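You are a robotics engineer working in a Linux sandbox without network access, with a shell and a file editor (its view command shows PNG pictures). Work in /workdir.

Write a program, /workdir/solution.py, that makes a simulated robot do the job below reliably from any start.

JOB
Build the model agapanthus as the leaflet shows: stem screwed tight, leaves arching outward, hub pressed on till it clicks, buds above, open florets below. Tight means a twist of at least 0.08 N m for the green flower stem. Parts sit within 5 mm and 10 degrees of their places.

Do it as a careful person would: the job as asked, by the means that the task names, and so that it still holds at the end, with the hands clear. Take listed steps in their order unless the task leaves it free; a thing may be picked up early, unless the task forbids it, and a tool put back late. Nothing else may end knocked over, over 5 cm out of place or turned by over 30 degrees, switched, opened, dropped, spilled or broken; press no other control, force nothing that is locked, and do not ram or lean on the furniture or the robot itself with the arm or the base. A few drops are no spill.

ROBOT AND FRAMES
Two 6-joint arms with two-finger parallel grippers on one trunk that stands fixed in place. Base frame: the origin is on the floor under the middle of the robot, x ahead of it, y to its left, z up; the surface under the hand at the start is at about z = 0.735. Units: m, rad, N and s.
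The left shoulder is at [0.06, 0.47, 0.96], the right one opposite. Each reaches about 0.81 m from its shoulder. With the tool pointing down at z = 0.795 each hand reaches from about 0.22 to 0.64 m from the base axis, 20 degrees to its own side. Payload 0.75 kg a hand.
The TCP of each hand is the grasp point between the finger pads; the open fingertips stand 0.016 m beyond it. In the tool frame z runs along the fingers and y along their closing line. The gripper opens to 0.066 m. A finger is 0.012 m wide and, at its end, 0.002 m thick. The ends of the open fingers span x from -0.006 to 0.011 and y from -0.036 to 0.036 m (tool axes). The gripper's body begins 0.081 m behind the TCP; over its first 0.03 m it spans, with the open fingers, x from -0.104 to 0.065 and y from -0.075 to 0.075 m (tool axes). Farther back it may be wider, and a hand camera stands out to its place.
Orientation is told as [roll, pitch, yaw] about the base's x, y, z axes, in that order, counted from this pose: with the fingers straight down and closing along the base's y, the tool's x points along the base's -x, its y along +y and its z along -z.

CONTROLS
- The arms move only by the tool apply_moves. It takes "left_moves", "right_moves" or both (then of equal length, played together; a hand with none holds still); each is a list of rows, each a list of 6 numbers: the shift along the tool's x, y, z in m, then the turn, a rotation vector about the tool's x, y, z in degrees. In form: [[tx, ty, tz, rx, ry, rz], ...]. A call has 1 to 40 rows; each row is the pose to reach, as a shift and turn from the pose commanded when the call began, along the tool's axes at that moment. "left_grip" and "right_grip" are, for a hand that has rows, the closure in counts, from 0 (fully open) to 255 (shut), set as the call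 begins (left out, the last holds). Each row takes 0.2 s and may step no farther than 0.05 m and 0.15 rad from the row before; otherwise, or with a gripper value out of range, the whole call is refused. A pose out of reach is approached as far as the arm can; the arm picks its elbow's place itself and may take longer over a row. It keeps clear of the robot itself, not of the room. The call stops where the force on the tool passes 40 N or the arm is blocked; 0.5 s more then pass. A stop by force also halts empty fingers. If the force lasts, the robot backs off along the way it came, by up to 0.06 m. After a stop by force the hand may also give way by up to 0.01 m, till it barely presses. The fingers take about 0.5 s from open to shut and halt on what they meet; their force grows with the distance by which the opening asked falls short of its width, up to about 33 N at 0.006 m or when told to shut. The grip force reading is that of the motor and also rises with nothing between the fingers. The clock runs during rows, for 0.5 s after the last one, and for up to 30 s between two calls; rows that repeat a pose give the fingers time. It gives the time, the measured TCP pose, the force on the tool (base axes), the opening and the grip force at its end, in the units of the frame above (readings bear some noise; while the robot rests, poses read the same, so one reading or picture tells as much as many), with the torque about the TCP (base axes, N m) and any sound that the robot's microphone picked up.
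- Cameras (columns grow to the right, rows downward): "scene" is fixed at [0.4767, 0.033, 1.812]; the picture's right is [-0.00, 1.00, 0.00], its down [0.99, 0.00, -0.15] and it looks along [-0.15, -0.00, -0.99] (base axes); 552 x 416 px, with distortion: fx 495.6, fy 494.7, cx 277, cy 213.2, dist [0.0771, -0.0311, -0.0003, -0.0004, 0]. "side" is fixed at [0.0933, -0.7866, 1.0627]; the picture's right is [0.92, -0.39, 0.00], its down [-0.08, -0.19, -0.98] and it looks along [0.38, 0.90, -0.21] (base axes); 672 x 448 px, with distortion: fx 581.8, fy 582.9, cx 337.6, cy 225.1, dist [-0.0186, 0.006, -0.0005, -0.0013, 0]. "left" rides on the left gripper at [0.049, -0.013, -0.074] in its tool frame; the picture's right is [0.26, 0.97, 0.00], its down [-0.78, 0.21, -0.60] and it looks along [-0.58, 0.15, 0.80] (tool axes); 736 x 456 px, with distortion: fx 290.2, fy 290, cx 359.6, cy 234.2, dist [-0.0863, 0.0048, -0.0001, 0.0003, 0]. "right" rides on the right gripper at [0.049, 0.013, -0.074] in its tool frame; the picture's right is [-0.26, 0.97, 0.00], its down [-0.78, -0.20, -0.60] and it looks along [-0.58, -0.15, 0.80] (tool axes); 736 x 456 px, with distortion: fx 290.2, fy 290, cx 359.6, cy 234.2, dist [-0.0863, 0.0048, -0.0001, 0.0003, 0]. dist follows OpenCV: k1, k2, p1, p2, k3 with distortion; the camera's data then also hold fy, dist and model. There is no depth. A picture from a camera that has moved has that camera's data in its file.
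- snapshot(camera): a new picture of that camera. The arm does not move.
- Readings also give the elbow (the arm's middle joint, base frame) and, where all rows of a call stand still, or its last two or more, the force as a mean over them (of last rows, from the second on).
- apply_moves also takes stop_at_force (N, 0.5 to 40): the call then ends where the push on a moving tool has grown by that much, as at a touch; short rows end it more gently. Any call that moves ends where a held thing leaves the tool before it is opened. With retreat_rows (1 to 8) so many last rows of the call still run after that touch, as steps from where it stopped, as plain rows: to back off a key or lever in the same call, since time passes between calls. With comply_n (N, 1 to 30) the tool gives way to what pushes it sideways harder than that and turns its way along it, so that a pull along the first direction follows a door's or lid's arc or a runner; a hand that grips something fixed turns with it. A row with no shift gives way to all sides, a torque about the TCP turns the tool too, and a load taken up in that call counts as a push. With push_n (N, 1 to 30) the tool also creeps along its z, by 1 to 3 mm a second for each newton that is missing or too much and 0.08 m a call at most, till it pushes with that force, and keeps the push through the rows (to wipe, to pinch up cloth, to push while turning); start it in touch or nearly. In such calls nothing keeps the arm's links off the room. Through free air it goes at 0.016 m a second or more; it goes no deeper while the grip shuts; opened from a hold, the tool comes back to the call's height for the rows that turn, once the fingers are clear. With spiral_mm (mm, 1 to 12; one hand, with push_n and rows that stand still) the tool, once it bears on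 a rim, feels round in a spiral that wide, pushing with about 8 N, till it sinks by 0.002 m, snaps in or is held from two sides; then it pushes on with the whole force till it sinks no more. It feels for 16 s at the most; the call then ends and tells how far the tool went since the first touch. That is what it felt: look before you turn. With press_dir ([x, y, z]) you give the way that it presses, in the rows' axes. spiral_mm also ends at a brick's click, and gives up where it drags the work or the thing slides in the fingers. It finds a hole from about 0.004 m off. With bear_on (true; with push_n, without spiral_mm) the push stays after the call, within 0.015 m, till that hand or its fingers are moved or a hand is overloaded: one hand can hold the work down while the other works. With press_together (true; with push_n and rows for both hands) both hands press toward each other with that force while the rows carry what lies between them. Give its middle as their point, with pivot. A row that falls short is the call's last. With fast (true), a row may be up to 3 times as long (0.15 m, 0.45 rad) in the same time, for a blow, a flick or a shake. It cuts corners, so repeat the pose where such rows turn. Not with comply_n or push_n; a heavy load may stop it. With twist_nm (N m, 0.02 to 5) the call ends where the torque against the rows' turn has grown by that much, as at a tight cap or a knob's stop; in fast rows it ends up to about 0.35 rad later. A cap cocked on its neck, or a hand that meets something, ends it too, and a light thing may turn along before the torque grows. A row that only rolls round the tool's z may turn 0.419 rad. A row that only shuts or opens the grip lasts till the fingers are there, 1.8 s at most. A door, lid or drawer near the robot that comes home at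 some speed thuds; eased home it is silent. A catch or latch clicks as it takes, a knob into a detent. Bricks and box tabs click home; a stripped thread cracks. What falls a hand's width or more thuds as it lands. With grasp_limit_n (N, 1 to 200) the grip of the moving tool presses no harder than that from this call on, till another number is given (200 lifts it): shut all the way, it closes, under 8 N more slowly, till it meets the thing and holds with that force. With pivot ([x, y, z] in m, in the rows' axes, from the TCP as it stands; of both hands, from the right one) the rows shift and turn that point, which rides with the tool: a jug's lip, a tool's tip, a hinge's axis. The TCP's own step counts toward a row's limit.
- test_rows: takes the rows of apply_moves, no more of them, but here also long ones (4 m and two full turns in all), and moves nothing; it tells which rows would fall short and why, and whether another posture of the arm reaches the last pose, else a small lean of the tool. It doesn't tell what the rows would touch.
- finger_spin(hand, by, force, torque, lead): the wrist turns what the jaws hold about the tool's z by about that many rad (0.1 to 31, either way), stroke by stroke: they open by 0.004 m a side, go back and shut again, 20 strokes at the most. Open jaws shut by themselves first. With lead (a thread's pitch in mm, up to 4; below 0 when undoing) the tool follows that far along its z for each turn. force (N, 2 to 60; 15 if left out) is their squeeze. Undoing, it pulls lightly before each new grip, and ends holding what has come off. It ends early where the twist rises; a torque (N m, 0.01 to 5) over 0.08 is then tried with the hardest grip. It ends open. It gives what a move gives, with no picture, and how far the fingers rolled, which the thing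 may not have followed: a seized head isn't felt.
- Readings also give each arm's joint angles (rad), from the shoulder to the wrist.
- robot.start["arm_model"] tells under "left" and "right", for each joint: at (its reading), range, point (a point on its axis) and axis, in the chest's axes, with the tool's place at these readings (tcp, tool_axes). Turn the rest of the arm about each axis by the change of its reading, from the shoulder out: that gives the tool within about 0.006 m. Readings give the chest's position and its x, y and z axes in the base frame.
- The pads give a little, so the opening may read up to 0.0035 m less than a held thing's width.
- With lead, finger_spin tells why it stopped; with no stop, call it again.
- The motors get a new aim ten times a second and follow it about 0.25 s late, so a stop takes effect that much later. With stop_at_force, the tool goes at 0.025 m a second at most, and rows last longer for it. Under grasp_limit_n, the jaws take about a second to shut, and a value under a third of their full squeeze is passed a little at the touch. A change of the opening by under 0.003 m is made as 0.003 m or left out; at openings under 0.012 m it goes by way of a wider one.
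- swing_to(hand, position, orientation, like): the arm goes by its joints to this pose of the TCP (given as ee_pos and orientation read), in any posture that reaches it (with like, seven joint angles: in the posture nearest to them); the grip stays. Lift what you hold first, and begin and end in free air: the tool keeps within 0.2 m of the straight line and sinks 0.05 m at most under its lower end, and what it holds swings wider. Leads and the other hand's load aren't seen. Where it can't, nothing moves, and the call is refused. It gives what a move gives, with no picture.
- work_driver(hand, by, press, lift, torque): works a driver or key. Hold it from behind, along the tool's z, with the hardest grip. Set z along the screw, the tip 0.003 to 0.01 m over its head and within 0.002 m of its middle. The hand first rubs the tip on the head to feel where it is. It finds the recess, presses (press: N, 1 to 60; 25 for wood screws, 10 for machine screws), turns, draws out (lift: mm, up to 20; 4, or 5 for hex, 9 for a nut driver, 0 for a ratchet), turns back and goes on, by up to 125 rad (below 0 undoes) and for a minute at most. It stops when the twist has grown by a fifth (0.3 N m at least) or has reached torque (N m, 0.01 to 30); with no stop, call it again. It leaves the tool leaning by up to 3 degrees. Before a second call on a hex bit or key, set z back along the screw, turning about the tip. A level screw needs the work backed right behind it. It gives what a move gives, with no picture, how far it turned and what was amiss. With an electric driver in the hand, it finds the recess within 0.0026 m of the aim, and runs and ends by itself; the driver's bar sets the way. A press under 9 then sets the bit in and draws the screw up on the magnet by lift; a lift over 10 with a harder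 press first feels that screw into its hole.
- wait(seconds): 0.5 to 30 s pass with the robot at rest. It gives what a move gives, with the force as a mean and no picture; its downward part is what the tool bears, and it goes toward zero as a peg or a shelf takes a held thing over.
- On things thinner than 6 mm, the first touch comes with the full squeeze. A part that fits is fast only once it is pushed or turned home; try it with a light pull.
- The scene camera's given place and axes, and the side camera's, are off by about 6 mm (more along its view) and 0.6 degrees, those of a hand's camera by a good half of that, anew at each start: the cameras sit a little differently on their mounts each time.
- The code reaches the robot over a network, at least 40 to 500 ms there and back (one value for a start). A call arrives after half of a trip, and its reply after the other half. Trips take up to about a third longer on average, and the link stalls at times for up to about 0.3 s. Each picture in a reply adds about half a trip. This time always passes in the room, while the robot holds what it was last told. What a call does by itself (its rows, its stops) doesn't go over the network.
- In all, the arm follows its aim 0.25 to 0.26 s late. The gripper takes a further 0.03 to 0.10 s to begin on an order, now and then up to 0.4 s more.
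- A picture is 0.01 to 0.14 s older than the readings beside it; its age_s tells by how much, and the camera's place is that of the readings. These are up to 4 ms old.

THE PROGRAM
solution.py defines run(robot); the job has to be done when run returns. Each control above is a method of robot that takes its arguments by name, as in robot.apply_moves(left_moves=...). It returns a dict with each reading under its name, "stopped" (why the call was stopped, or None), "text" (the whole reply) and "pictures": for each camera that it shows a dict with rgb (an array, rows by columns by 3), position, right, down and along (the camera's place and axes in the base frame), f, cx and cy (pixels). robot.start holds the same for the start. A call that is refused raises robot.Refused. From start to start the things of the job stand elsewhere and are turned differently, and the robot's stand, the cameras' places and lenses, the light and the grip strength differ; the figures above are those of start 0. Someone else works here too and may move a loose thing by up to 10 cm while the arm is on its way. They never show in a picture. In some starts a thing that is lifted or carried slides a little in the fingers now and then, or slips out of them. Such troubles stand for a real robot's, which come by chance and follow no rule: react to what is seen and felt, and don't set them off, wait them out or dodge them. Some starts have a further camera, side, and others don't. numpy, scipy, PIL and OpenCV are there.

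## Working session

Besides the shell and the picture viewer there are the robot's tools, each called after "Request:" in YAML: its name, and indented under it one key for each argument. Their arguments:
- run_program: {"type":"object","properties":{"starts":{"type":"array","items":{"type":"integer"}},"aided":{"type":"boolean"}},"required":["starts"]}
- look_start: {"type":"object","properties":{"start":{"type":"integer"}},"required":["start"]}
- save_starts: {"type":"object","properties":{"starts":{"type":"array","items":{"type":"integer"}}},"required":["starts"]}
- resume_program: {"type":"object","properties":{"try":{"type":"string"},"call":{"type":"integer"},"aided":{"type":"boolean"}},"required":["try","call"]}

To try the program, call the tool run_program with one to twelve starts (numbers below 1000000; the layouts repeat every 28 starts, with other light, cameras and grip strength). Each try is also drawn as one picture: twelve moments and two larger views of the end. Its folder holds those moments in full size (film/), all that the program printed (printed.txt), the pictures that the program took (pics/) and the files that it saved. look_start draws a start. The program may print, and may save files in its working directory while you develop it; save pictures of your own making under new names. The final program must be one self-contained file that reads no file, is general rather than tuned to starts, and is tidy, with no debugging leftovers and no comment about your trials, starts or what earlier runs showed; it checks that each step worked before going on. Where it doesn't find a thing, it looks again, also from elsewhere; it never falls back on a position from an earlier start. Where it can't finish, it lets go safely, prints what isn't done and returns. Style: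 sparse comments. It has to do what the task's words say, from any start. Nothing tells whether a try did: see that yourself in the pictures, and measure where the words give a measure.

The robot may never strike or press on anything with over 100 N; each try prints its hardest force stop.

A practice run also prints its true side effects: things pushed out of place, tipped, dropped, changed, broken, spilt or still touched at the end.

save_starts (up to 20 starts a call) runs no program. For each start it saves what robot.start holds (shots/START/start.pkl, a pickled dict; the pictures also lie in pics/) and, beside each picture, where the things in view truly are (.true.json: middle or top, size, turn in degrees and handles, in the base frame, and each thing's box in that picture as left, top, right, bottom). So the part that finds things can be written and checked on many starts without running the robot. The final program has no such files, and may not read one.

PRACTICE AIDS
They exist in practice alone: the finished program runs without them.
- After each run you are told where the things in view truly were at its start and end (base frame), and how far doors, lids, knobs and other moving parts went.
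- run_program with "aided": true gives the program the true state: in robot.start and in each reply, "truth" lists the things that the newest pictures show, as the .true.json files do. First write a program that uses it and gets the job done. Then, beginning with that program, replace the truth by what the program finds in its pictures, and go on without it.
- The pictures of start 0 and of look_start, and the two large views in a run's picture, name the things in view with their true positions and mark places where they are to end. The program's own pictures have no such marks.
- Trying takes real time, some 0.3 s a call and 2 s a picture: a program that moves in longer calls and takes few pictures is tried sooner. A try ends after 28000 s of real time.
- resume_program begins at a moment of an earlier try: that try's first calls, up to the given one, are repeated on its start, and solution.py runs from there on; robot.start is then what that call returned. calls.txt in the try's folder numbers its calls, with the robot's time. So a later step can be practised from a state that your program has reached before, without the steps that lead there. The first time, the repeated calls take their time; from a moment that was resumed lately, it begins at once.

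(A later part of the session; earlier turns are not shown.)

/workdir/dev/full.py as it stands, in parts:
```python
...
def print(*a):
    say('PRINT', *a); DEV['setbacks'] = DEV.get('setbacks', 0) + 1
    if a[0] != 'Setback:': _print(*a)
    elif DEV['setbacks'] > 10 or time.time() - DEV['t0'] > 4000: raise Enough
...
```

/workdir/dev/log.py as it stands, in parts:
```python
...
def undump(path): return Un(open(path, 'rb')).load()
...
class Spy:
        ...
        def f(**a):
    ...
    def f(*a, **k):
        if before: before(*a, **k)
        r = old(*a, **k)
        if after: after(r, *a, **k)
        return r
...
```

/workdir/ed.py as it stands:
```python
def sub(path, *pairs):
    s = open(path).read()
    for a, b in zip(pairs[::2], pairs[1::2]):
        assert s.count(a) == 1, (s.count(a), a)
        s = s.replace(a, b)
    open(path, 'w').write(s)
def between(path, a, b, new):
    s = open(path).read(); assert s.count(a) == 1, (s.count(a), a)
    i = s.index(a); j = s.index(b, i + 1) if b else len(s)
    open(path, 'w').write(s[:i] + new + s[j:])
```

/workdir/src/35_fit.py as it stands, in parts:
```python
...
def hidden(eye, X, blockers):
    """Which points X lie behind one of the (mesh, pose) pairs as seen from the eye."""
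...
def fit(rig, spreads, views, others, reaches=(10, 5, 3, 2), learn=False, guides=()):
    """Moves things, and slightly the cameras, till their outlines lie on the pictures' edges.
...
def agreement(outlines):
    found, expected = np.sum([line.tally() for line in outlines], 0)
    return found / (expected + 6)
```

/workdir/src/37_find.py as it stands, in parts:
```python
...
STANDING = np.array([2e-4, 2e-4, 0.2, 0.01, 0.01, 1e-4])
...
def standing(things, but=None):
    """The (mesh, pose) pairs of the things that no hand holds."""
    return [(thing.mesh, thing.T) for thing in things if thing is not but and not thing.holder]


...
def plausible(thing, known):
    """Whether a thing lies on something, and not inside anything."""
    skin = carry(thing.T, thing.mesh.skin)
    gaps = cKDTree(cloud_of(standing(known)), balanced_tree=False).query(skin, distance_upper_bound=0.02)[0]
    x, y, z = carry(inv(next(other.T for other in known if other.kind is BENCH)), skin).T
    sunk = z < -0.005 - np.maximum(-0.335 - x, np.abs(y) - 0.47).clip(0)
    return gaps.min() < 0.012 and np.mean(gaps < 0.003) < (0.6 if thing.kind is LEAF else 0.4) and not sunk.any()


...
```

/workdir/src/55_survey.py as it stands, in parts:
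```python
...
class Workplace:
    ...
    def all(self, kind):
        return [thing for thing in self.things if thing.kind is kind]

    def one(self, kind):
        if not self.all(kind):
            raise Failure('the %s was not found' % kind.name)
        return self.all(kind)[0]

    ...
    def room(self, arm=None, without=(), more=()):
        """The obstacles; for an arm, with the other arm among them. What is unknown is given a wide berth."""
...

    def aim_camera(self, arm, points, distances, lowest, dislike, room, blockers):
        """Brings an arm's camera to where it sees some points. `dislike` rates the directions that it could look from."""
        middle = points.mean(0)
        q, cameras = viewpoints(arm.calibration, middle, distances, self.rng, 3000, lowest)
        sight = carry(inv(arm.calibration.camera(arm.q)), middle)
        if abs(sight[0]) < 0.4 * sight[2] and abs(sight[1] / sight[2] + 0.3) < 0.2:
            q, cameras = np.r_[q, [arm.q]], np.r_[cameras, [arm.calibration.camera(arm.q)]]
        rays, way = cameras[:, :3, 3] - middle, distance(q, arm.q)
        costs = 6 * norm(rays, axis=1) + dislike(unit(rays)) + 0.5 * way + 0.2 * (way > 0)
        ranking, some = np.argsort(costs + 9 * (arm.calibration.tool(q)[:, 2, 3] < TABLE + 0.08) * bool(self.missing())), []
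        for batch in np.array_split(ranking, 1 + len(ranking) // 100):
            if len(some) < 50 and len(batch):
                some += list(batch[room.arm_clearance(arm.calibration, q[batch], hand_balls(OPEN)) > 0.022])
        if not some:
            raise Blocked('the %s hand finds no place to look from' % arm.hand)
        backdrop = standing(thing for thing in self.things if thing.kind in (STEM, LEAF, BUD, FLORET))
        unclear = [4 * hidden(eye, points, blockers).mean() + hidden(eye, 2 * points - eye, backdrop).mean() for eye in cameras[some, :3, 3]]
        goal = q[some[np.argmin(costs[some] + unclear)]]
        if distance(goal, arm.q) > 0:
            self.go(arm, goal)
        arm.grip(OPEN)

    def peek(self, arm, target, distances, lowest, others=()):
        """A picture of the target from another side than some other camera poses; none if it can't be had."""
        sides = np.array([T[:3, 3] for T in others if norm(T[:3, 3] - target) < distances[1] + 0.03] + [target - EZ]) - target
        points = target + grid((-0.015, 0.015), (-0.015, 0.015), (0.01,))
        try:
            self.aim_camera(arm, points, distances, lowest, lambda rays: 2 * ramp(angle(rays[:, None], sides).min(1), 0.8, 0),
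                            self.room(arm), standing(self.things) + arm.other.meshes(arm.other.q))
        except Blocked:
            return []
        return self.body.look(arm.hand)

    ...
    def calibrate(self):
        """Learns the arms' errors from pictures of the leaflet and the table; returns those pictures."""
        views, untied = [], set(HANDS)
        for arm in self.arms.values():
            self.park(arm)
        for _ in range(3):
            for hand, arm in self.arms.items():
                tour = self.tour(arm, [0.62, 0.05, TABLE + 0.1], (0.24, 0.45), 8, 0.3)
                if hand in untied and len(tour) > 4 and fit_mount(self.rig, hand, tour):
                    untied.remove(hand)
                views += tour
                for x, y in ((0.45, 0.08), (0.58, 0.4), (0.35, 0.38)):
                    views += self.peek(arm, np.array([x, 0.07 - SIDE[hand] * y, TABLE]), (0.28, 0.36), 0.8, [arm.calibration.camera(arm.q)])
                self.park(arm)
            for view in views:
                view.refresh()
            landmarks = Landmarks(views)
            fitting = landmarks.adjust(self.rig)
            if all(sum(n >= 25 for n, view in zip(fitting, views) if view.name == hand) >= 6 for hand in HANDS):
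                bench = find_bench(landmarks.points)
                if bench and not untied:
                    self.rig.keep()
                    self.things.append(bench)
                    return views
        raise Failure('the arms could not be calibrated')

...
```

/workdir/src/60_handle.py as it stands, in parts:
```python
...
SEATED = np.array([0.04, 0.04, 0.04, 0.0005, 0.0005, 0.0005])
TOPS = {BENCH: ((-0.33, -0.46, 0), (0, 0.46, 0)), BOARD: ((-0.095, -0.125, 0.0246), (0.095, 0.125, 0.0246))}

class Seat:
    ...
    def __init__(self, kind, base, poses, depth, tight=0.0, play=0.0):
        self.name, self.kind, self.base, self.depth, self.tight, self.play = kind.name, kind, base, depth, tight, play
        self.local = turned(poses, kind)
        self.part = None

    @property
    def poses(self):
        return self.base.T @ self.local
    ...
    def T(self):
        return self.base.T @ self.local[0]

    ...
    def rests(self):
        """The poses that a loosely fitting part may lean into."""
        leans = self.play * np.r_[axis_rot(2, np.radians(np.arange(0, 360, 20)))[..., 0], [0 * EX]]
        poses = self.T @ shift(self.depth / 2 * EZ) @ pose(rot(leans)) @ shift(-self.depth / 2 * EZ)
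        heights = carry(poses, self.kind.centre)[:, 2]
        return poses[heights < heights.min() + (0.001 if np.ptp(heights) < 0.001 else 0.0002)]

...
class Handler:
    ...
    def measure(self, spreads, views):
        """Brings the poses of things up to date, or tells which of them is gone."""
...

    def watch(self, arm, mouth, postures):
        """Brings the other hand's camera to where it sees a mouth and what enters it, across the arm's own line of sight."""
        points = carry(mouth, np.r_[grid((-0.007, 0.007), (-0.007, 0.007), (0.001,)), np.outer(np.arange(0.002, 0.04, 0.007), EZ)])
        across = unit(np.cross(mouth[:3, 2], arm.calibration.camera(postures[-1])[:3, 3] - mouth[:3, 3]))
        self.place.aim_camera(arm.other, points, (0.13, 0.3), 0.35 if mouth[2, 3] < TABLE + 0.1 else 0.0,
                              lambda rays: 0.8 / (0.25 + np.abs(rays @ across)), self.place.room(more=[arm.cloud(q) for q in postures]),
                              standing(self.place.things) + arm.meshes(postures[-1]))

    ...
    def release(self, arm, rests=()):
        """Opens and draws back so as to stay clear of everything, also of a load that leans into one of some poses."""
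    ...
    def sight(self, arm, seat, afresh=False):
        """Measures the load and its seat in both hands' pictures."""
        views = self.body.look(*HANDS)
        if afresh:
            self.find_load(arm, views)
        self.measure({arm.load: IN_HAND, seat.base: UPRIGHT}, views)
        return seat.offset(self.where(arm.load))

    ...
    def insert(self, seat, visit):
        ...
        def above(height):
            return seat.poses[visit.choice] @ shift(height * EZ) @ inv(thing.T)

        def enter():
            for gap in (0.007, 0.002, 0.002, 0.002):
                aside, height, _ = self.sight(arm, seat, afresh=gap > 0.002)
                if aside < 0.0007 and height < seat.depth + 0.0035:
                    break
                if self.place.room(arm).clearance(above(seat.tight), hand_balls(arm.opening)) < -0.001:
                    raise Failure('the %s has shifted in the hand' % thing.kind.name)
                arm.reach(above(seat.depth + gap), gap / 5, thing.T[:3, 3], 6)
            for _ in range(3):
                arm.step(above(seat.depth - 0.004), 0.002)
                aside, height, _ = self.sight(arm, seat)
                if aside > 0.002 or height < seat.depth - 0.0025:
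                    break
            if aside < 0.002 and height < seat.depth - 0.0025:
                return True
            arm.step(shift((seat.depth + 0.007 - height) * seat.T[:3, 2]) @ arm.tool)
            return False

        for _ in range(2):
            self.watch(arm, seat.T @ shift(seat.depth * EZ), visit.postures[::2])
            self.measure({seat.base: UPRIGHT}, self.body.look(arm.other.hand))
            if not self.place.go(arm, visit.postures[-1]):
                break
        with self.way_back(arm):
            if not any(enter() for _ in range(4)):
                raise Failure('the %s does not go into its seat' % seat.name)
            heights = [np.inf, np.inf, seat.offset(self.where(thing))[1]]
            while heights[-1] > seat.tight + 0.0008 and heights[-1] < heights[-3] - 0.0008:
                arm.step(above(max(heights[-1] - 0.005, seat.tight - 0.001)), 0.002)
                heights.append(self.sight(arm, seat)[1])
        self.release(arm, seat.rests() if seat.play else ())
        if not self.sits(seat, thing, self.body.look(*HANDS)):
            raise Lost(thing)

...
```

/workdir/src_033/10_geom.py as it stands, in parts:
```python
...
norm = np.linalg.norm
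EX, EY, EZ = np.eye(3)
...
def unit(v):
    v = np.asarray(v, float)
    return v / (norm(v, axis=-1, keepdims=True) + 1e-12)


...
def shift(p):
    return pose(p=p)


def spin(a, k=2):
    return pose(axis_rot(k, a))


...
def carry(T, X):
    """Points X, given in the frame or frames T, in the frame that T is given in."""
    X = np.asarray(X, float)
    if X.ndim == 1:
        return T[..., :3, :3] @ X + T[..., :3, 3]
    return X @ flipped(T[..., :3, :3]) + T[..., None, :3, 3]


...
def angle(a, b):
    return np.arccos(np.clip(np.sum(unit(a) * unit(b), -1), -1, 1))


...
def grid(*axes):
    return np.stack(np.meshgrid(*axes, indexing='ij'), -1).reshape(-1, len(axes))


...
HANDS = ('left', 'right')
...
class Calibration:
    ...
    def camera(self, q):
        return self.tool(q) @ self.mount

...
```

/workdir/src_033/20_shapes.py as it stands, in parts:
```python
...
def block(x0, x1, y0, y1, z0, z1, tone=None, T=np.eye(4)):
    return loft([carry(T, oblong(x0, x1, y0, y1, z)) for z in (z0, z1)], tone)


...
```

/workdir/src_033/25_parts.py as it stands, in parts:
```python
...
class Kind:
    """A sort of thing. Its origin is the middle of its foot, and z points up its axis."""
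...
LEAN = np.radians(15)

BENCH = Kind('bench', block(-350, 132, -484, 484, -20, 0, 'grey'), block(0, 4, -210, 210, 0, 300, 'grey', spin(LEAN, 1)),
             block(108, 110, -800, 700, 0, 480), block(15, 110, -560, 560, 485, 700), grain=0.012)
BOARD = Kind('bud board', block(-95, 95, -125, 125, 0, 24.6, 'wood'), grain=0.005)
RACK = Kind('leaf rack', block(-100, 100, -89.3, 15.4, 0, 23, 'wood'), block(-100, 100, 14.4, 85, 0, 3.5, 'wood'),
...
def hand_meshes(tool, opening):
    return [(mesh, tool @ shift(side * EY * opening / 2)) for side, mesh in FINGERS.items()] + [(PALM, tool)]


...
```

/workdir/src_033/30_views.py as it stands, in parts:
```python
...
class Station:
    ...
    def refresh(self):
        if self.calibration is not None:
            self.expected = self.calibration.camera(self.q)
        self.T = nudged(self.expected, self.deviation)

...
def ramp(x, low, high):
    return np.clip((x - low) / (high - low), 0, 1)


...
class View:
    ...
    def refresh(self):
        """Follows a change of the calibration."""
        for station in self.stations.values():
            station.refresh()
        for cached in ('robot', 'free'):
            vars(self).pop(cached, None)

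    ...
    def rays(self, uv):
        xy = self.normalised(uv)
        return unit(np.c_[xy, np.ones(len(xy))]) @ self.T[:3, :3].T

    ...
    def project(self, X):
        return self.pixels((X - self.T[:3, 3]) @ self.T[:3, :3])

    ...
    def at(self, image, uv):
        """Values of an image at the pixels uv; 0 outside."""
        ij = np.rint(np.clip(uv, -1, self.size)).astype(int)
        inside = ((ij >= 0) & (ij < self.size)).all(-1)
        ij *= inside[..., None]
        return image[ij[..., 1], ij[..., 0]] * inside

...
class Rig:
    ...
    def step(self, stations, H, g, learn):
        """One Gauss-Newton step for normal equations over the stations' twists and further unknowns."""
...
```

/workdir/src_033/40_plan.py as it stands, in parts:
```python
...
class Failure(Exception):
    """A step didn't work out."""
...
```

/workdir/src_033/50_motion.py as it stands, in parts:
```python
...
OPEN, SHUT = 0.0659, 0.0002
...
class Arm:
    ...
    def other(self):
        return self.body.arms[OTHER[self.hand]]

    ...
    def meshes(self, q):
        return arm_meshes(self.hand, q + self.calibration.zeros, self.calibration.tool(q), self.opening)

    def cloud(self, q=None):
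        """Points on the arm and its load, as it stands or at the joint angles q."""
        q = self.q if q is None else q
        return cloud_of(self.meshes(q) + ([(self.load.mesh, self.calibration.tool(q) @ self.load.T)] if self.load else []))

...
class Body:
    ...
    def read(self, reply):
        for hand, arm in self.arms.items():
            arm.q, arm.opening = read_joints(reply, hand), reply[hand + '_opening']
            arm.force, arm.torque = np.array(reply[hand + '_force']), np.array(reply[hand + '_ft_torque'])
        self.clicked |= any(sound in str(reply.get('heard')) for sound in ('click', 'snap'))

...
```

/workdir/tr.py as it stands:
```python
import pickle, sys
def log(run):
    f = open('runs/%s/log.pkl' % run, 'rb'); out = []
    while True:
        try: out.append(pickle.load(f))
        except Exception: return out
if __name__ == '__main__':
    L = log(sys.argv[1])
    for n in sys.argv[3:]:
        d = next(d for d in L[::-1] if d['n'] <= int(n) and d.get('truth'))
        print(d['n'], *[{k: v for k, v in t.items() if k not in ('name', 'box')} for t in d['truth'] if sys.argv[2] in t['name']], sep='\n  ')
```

```bash
cd /workdir; cat > t42.py <<'E'
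from rp import *
def profile(V,B,pts,d,blk):
    S=np.arange(-0.04,0.0401,0.001); tot=np.zeros(len(S)); cnt=tot+20
    for v in V:
        if v.name not in HANDS: continue
        X=carry(B,pts[:,None]+S[:,None]*d); uv=v.project(X); seen=v.at(v.free,uv).all(1)*~hidden(v.T[:3,3],X[:,40],blk)
        g=cv2.remap(np.log(v.rgb.sum(2)+30.).astype(np.float32),uv.astype(np.float32),None,cv2.INTER_LINEAR); e=np.abs(np.gradient(g,axis=1))
        tot+=(np.tanh(8*e)*seen[:,None]).sum(0); cnt+=seen.sum()
    p=tot/cnt; return round(S[p.argmax()]*1e3),round(p.max()/np.median(p),1)
for run in sys.argv[1:]:
    s,V=undump(sorted(glob.glob('runs/'+run+'/d/hunt_*.pkl'),key=lambda f:int(f[:-4].split('_')[-1]))[0])
    for v in V: v.refresh()
    B=s.one(BENCH).T; L=B@spin(LEAN,1); blk=standing(s.things[1:]); h=np.linspace(0.02,0.28,30); x=np.linspace(-.33,.1,30); y=np.linspace(-.45,.45,40)
    print(run[9:],'leaflet',profile(V,L,grid((0,),(.21,),h),EY,blk),profile(V,L,grid((0,),(-.21,),h),EY,blk),'top',profile(V,L,grid((0,),y*.4,(.3,)),EZ,blk),'table',profile(V,B,grid(x,(.484,),(0,)),EY,blk),profile(V,B,grid(x,(-.484,),(0,)),EY,blk),'front',profile(V,B,grid((-.35,),y,(0,)),EX,blk),'back',profile(V,B,grid((.132,),y[abs(y)>.3],(0,)),EX,blk))
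E
python t42.py 033_start{0,2,5,7} 031_start{3,6} | sed 's/np.float64//g' > o1.txt & python t42.py 033_start{8,9,12,14} 031_start{10,13} | sed 's/np.float64//g' > o2.txt; wait; cat o1.txt o2.txt
```

```text
0 leaflet (2, (4.3)) (-4, (6.8)) top (-21, (4.0)) table (7, (5.0)) (8, (6.2)) front (1, (6.4)) back (3, (2.1))
2 leaflet (1, (7.0)) (-1, (12.2)) top (-20, (4.5)) table (-2, (5.4)) (-2, (6.2)) front (7, (8.4)) back (11, (2.6))
5 leaflet (1, (7.9)) (-1, (12.1)) top (-20, (4.6)) table (1, (3.1)) (7, (1.9)) front (-6, (1.6)) back (-2, (2.2))
7 leaflet (-12, (3.8)) (-7, (10.4)) top (-20, (3.7)) table (6, (4.0)) (8, (2.3)) front (5, (4.4)) back (7, (3.6))
3 leaflet (-8, (4.2)) (-9, (8.9)) top (-27, (3.5)) table (12, (8.3)) (10, (3.7)) front (-1, (5.0)) back (1, (5.2))
6 leaflet (-5, (4.8)) (-4, (9.3)) top (-16, (3.9)) table (-3, (4.8)) (-1, (3.3)) front (0, (3.4)) back (9, (3.5))
8 leaflet (1, (3.8)) (-5, (12.1)) top (4, (3.4)) table (1, (4.1)) (0, (6.4)) front (8, (2.9)) back (21, (1.4))
9 leaflet (4, (3.7)) (-3, (10.6)) top (5, (3.4)) table (3, (3.3)) (0, (3.8)) front (11, (3.1)) back (20, (2.2))
12 leaflet (3, (2.8)) (2, (12.3)) top (4, (4.6)) table (-12, (4.2)) (-12, (4.5)) front (0, (3.3)) back (1, (3.6))
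14 leaflet (13, (2.6)) (2, (8.2)) top (-21, (3.0)) table (-6, (4.8)) (-4, (4.7)) front (4, (3.5)) back (6, (2.5))
10 leaflet (-7, (4.9)) (-4, (8.2)) top (-16, (3.0)) table (-3, (6.3)) (-2, (3.0)) front (3, (3.0)) back (11, (4.2))
13 leaflet (0, (10.5)) (-1, (14.7)) top (-20, (3.9)) table (-1, (7.2)) (1, (5.8)) front (1, (5.0)) back (5, (2.6))
```

```bash
cd /workdir; cat > e_.py <<'E'
from ed import *
between('src/25_parts.py',"BENCH = Kind(","BOARD = Kind(","""BENCH = Kind('bench', block(-350, 132, -484, 484, -20, 0), block(0, 4, -212, 212, 0, 303, 'grey', spin(LEAN, 1)),
             block(108, 110, -800, 700, 0, 480), block(15, 110, -560, 560, 485, 700), grain=0.012)
""")
s=open('t42.py').read().replace("    B=s.one(BENCH).T;","    s.one(BENCH).T=s.one(BENCH).T@shift([0,np.random.choice([-.01,.01]),0]); print(round(agreement(fit(s.rig, {s.one(BENCH): STANDING * [1, 1, 0.05, 0.3, 3, 1]}, V[::-2], [], (24, 12, 6, 4))[s.one(BENCH)]),2),end=' ')\n    B=s.one(BENCH).T;"); open('t42.py','w').write(s)
E
python e_.py; python t42.py 033_start{0,2,5,7} 031_start{3,6} | sed 's/np.float64//g' > o1.txt & python t42.py 033_start{8,9,12,14} 031_start{10,13} | sed 's/np.float64//g' > o2.txt; wait; cat o1.txt o2.txt
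```

```text
0.0 0 leaflet (2, (7.4)) (-2, (10.1)) top (-4, (4.9)) table (9, (5.2)) (9, (5.2)) front (4, (6.4)) back (8, (2.4))
0.68 2 leaflet (1, (4.7)) (-2, (11.4)) top (-4, (4.1)) table (-3, (3.5)) (-3, (6.5)) front (7, (5.9)) back (10, (2.0))
0.0 5 leaflet (2, (9.5)) (-2, (12.0)) top (-4, (4.9)) table (1, (2.8)) (5, (1.5)) front (-5, (1.5)) back (-11, (2.0))
0.0 7 leaflet (2, (10.2)) (-1, (8.6)) top (-21, (5.2)) table (15, (2.6)) (19, (2.1)) front (10, (2.2)) back (19, (2.8))
0.0 3 leaflet (3, (5.4)) (-3, (6.6)) top (-19, (3.2)) table (17, (4.8)) (19, (3.5)) front (1, (2.1)) back (4, (3.5))
0.0 6 leaflet (2, (5.5)) (-1, (8.2)) top (-21, (4.7)) table (-2, (3.5)) (1, (3.0)) front (-3, (4.6)) back (0, (3.8))
0.0 8 leaflet (3, (7.0)) (-2, (13.1)) top (4, (4.5)) table (6, (2.9)) (5, (3.3)) front (10, (1.6)) back (-40, (1.2))
0.0 9 leaflet (2, (7.2)) (-2, (9.0)) top (4, (4.3)) table (4, (2.2)) (2, (2.7)) front (9, (1.7)) back (-1, (1.4))
0.0 12 leaflet (1, (5.3)) (-2, (10.8)) top (4, (4.5)) table (-18, (2.9)) (-14, (4.4)) front (3, (2.0)) back (-2, (2.8))
0.33 14 leaflet (3, (5.0)) (-1, (8.1)) top (-21, (4.8)) table (-9, (3.0)) (-7, (2.6)) front (-1, (1.8)) back (2, (1.9))
0.47 10 leaflet (2, (6.8)) (-2, (8.5)) top (-21, (3.2)) table (0, (6.6)) (0, (2.5)) front (-1, (4.4)) back (1, (5.0))
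0.33 13 leaflet (2, (9.4)) (-2, (13.4)) top (-21, (4.2)) table (-2, (5.8)) (0, (5.0)) front (-1, (4.6)) back (1, (2.2))
```

```bash
cd /workdir; cat > e_.py <<'E'
from ed import *
between('src/25_parts.py',"BENCH = Kind(","BOARD = Kind(","""BENCH = Kind('bench', block(-350, 132, -484, 484, -20, 0), block(0, 4, -212, 212, 0, 303, 'grey', spin(LEAN, 1)),
             block(4, 6, -218, 218, 0, 308, None, spin(LEAN, 1)),
             block(115, 117, -800, 700, 0, 480), block(15, 117, -560, 560, 485, 700), grain=0.012)
""")
sub('src/37_find.py','np.abs(y) - 0.47).clip','np.abs(y) - 0.455).clip')
sub('src/55_survey.py','''lowest, dislike, room, blockers):
        """Brings an arm's camera to where it sees some points. `dislike` rates the directions that it could look from."""
        middle = points.mean(0)
''','''lowest, others, room, blockers, across=None):
        """Brings an arm's camera to where it sees some points, from another side than some other camera poses do."""
        middle = points.mean(0)
        sides = np.array([T[:3, 3] for T in others if norm(T[:3, 3] - middle) < distances[1] + 0.03] + [middle - EZ]) - middle
''',
'''        costs = 6 * norm(rays, axis=1) + dislike(unit(rays)) + 0.5 * way + 0.2 * (way > 0)
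''','''        costs = 6 * norm(rays, axis=1) + 2 * ramp(angle(rays[:, None], sides).min(1), 0.8, 0) + 0.5 * way + 0.2 * (way > 0)
        if across is not None:
            costs += 0.8 / (0.25 + np.abs(unit(rays) @ across))
''',
'''        unclear = [4 * hidden(eye, points, blockers).mean() + hidden(eye, 2 * points - eye, backdrop).mean() for eye in cameras[some, :3, 3]]
''','''        unclear = [4 * hidden(eye, points, blockers + hand_meshes(tool, OPEN)[:2]).mean() + hidden(eye, 2 * points - eye, backdrop).mean()
                   for eye, tool in zip(cameras[some, :3, 3], arm.calibration.tool(q[some]))]
''',
'''        """A picture of the target from another side than some other camera poses; none if it can't be had."""
        sides = np.array([T[:3, 3] for T in others if norm(T[:3, 3] - target) < distances[1] + 0.03] + [target - EZ]) - target
''','''        """A picture of the target, or none if it can't be had."""
''',
'''lowest, lambda rays: 2 * ramp(angle(rays[:, None], sides).min(1), 0.8, 0),
                            self.room(arm), standing''','''lowest, others, self.room(arm), standing''')
sub('src/60_handle.py','((-0.33, -0.46, 0), (0, 0.46, 0))','((-0.325, -0.45, 0), (0, 0.45, 0))',
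'        self.part = None\n\n    @property\n    def poses','        self.part, self.poor_lookouts = None, []\n\n    @property\n    def poses',
'def watch(self, arm, mouth, postures):','def watch(self, arm, mouth, postures, shunned=()):',
'''else 0.0,
                              lambda rays: 0.8 / (0.25 + np.abs(rays @ across)), self.place.room(more=[arm.cloud(q) for q in postures]),
                              standing(self.place.things) + arm.meshes(postures[-1]))''','''else 0.0, shunned,
                              self.place.room(more=[arm.cloud(q) for q in postures]),
                              standing(self.place.things) + arm.meshes(postures[-1]), across)''',
'visit.postures[::2])\n            self.measure({seat.base','visit.postures[::2], seat.poor_lookouts)\n            self.measure({seat.base')
between('src/60_handle.py','''            for _ in range(3):
                arm.step(above(seat.depth - 0.004)''','''            arm.step(shift((seat.depth + 0.007''','''            heights = [np.inf, np.inf, seat.depth + 0.001]
            while heights[-1] > seat.tight + 0.0008 and heights[-1] < heights[-3] - 0.0008:
                arm.step(above(max(heights[-1] - 0.005, seat.tight - 0.001)), 0.002)
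                aside, height, _ = self.sight(arm, seat)
                if aside > 0.002 + 0.15 * (seat.depth - height):
                    break
                heights.append(height)
            else:
                if height < seat.tight + 0.4 * (seat.depth - seat.tight):
                    return True
''')
between('src/60_handle.py','            if not any(enter() for _ in range(4)):','        self.release(arm, seat.rests()','''            if not any(enter() for _ in range(4)):
                seat.poor_lookouts.append(arm.other.calibration.camera(arm.other.q))
                raise Failure('the %s does not go into its seat' % seat.name)
''')
E
python e_.py; python build.py log full; python fits.py 033_start9:1065 033_start0:955 033_start14:1004 033_start2:492; python tl.py 033_start2 455 500 drive | cut -c1-140 | tail -22
```

```text
491 measure [0.53] leaf [19.2 -0.4 83.9] z[-0.34 0.06 -0.94] yaw -3 in left
491 measure [0.54] leaf [ 7.1 1.1 80.8] z[-0.22 0.01 -0.98] yaw 0 in left
491 measure [0.58] leaf [ 7.5 0.9 63.3] z[-0.05 0.04 -1. ] yaw -13 in left
491 measure [0.44] leaf [12.1 0.4 68.4] z[-0.17 0.02 -0.98] yaw -8 in left
491 measure [0.59 0.95] leaf [ 9.2 -0.1 73.4] z[-0.09 0.12 -0.99] yaw -15 in left plinth [309.1 147. 735.4] z[ 0. -0. 1.] yaw 17
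491 sight aside 4.8 over mouth 18.3 turn 15.5
492 PRINT Setback: the leaf has shifted in the hand
492 POINT recover_492
493 POINT leaf2_493
493 PASS left 40 [ 0.3 -0.08 0.96]
494 travel right [-0.15 -0.35 1.75 0. 1.35 0. ]
495 travel left [ 1.47 0.76 1.39 -1.74 1.24 -0.29]
497 travel right [0.52 0.43 1.39 0.82 1.54 0.25]
499 measure [0.34] leaf [ 9.2 -0.9 71.2] z[-0.1 0.12 -0.99] yaw -15 in left
499 measure [0.56] leaf [ 8.1 -1.6 76.9] z[-0.22 0.08 -0.97] yaw -4 in left
499 measure [0.52] leaf [ 8.5 -1.8 77. ] z[-0.22 0.09 -0.97] yaw -6 in left
499 measure [0.54] leaf [11. 0.6 70.5] z[-0.23 0.01 -0.97] yaw -6 in left
499 measure [0.63] leaf [ 8.5 0.2 76.8] z[-0.24 0.04 -0.97] yaw -3 in left
499 measure [0.55] leaf [ 8.1 -1.8 77. ] z[-0.22 0.08 -0.97] yaw -5 in left
499 measure [0.51] leaf [ 8.8 -2. 77.4] z[-0.22 0.09 -0.97] yaw -6 in left
499 measure [0.55] leaf [ 8.1 -1.7 76.8] z[-0.22 0.08 -0.97] yaw -5 in left
499 measure [0.62] leaf [ 8.5 0.3 77. ] z[-0.24 0.04 -0.97] yaw -3 in left
```

View /workdir/v/a.png

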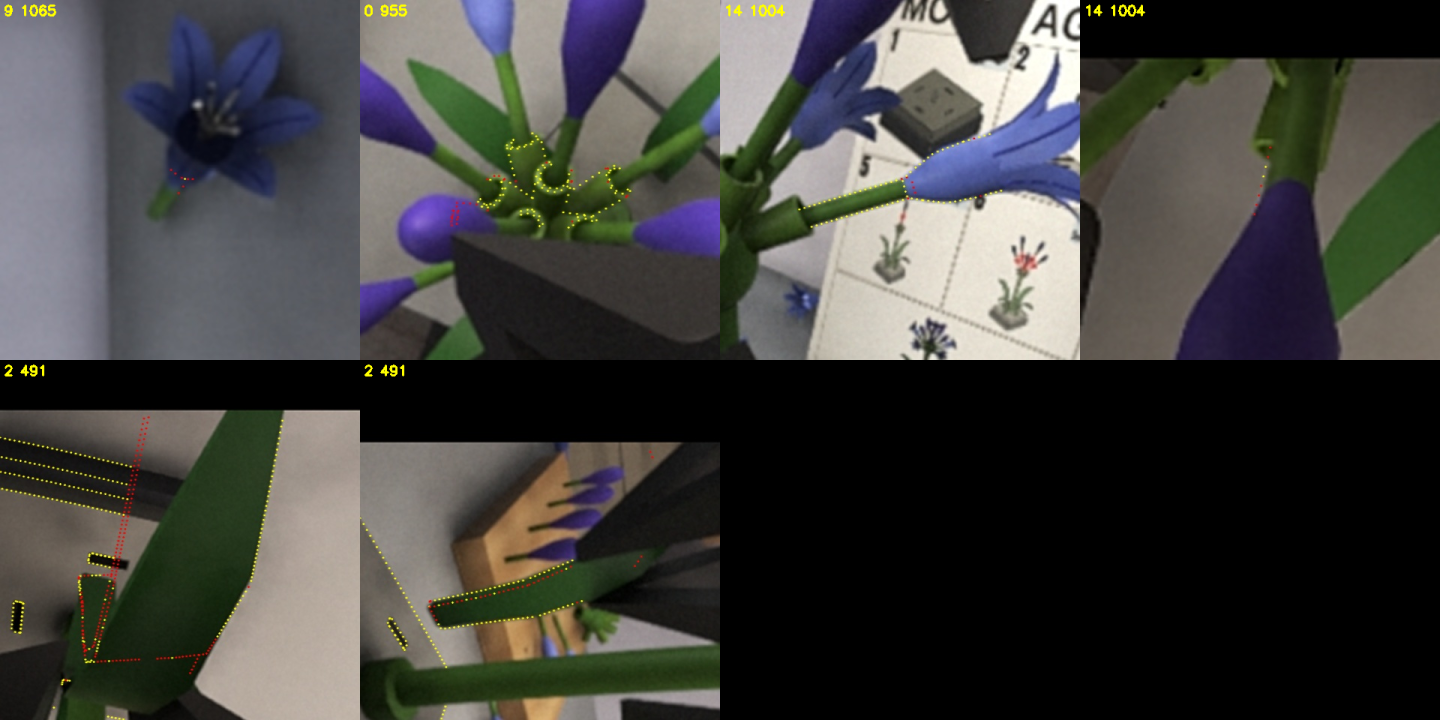

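```bash
cd /workdir && wc -l src/* && ls
```

```text
   232 src/10_geom.py
   113 src/20_shapes.py
   148 src/25_parts.py
   262 src/30_views.py
   158 src/35_fit.py
   226 src/37_find.py
   127 src/40_plan.py
   103 src/45_grips.py
   197 src/50_motion.py
   229 src/55_survey.py
   114 src/58_planner.py
   340 src/60_handle.py
   271 src/70_task.py
  2520 total
base.py
build.py
cal13.pkl
dev
dry.py
e_.py
ed.py
fitkin.py
fits.py
hit.py
ins.py
kin.py
last.py
ld.py
mock.py
mont.py
o1.txt
o2.txt
off.py
p1.py
par_new.pkl
pc.py
pics
plot.py
probe_common.py
rp.py
runs
sfit.py
sfm.py
shapes0.py
shots
solution.py
src
src_031
src_033
st.py
start0
sv.py
sv.sh
syn.py
t1.py
t10.py
t11.py
t12.py
t13.py
t14.py
t15.py
t16.py
t17.py
t18.py
t19.py
t2.py
t20.py
t21.py
t22.py
t23.py
t24.py
t25.py
t26.py
t3.py
t30.py
t31.py
t32.py
t33.py
t34.py
t35.py
t36.py
t37.py
t38.py
t39.py
t4.py
t40.py
t41.py
t42.py
t5.py
t6.py
t7.py
t8.py
t9.py
tab.py
tl.py
top.py
tr.py
v
```

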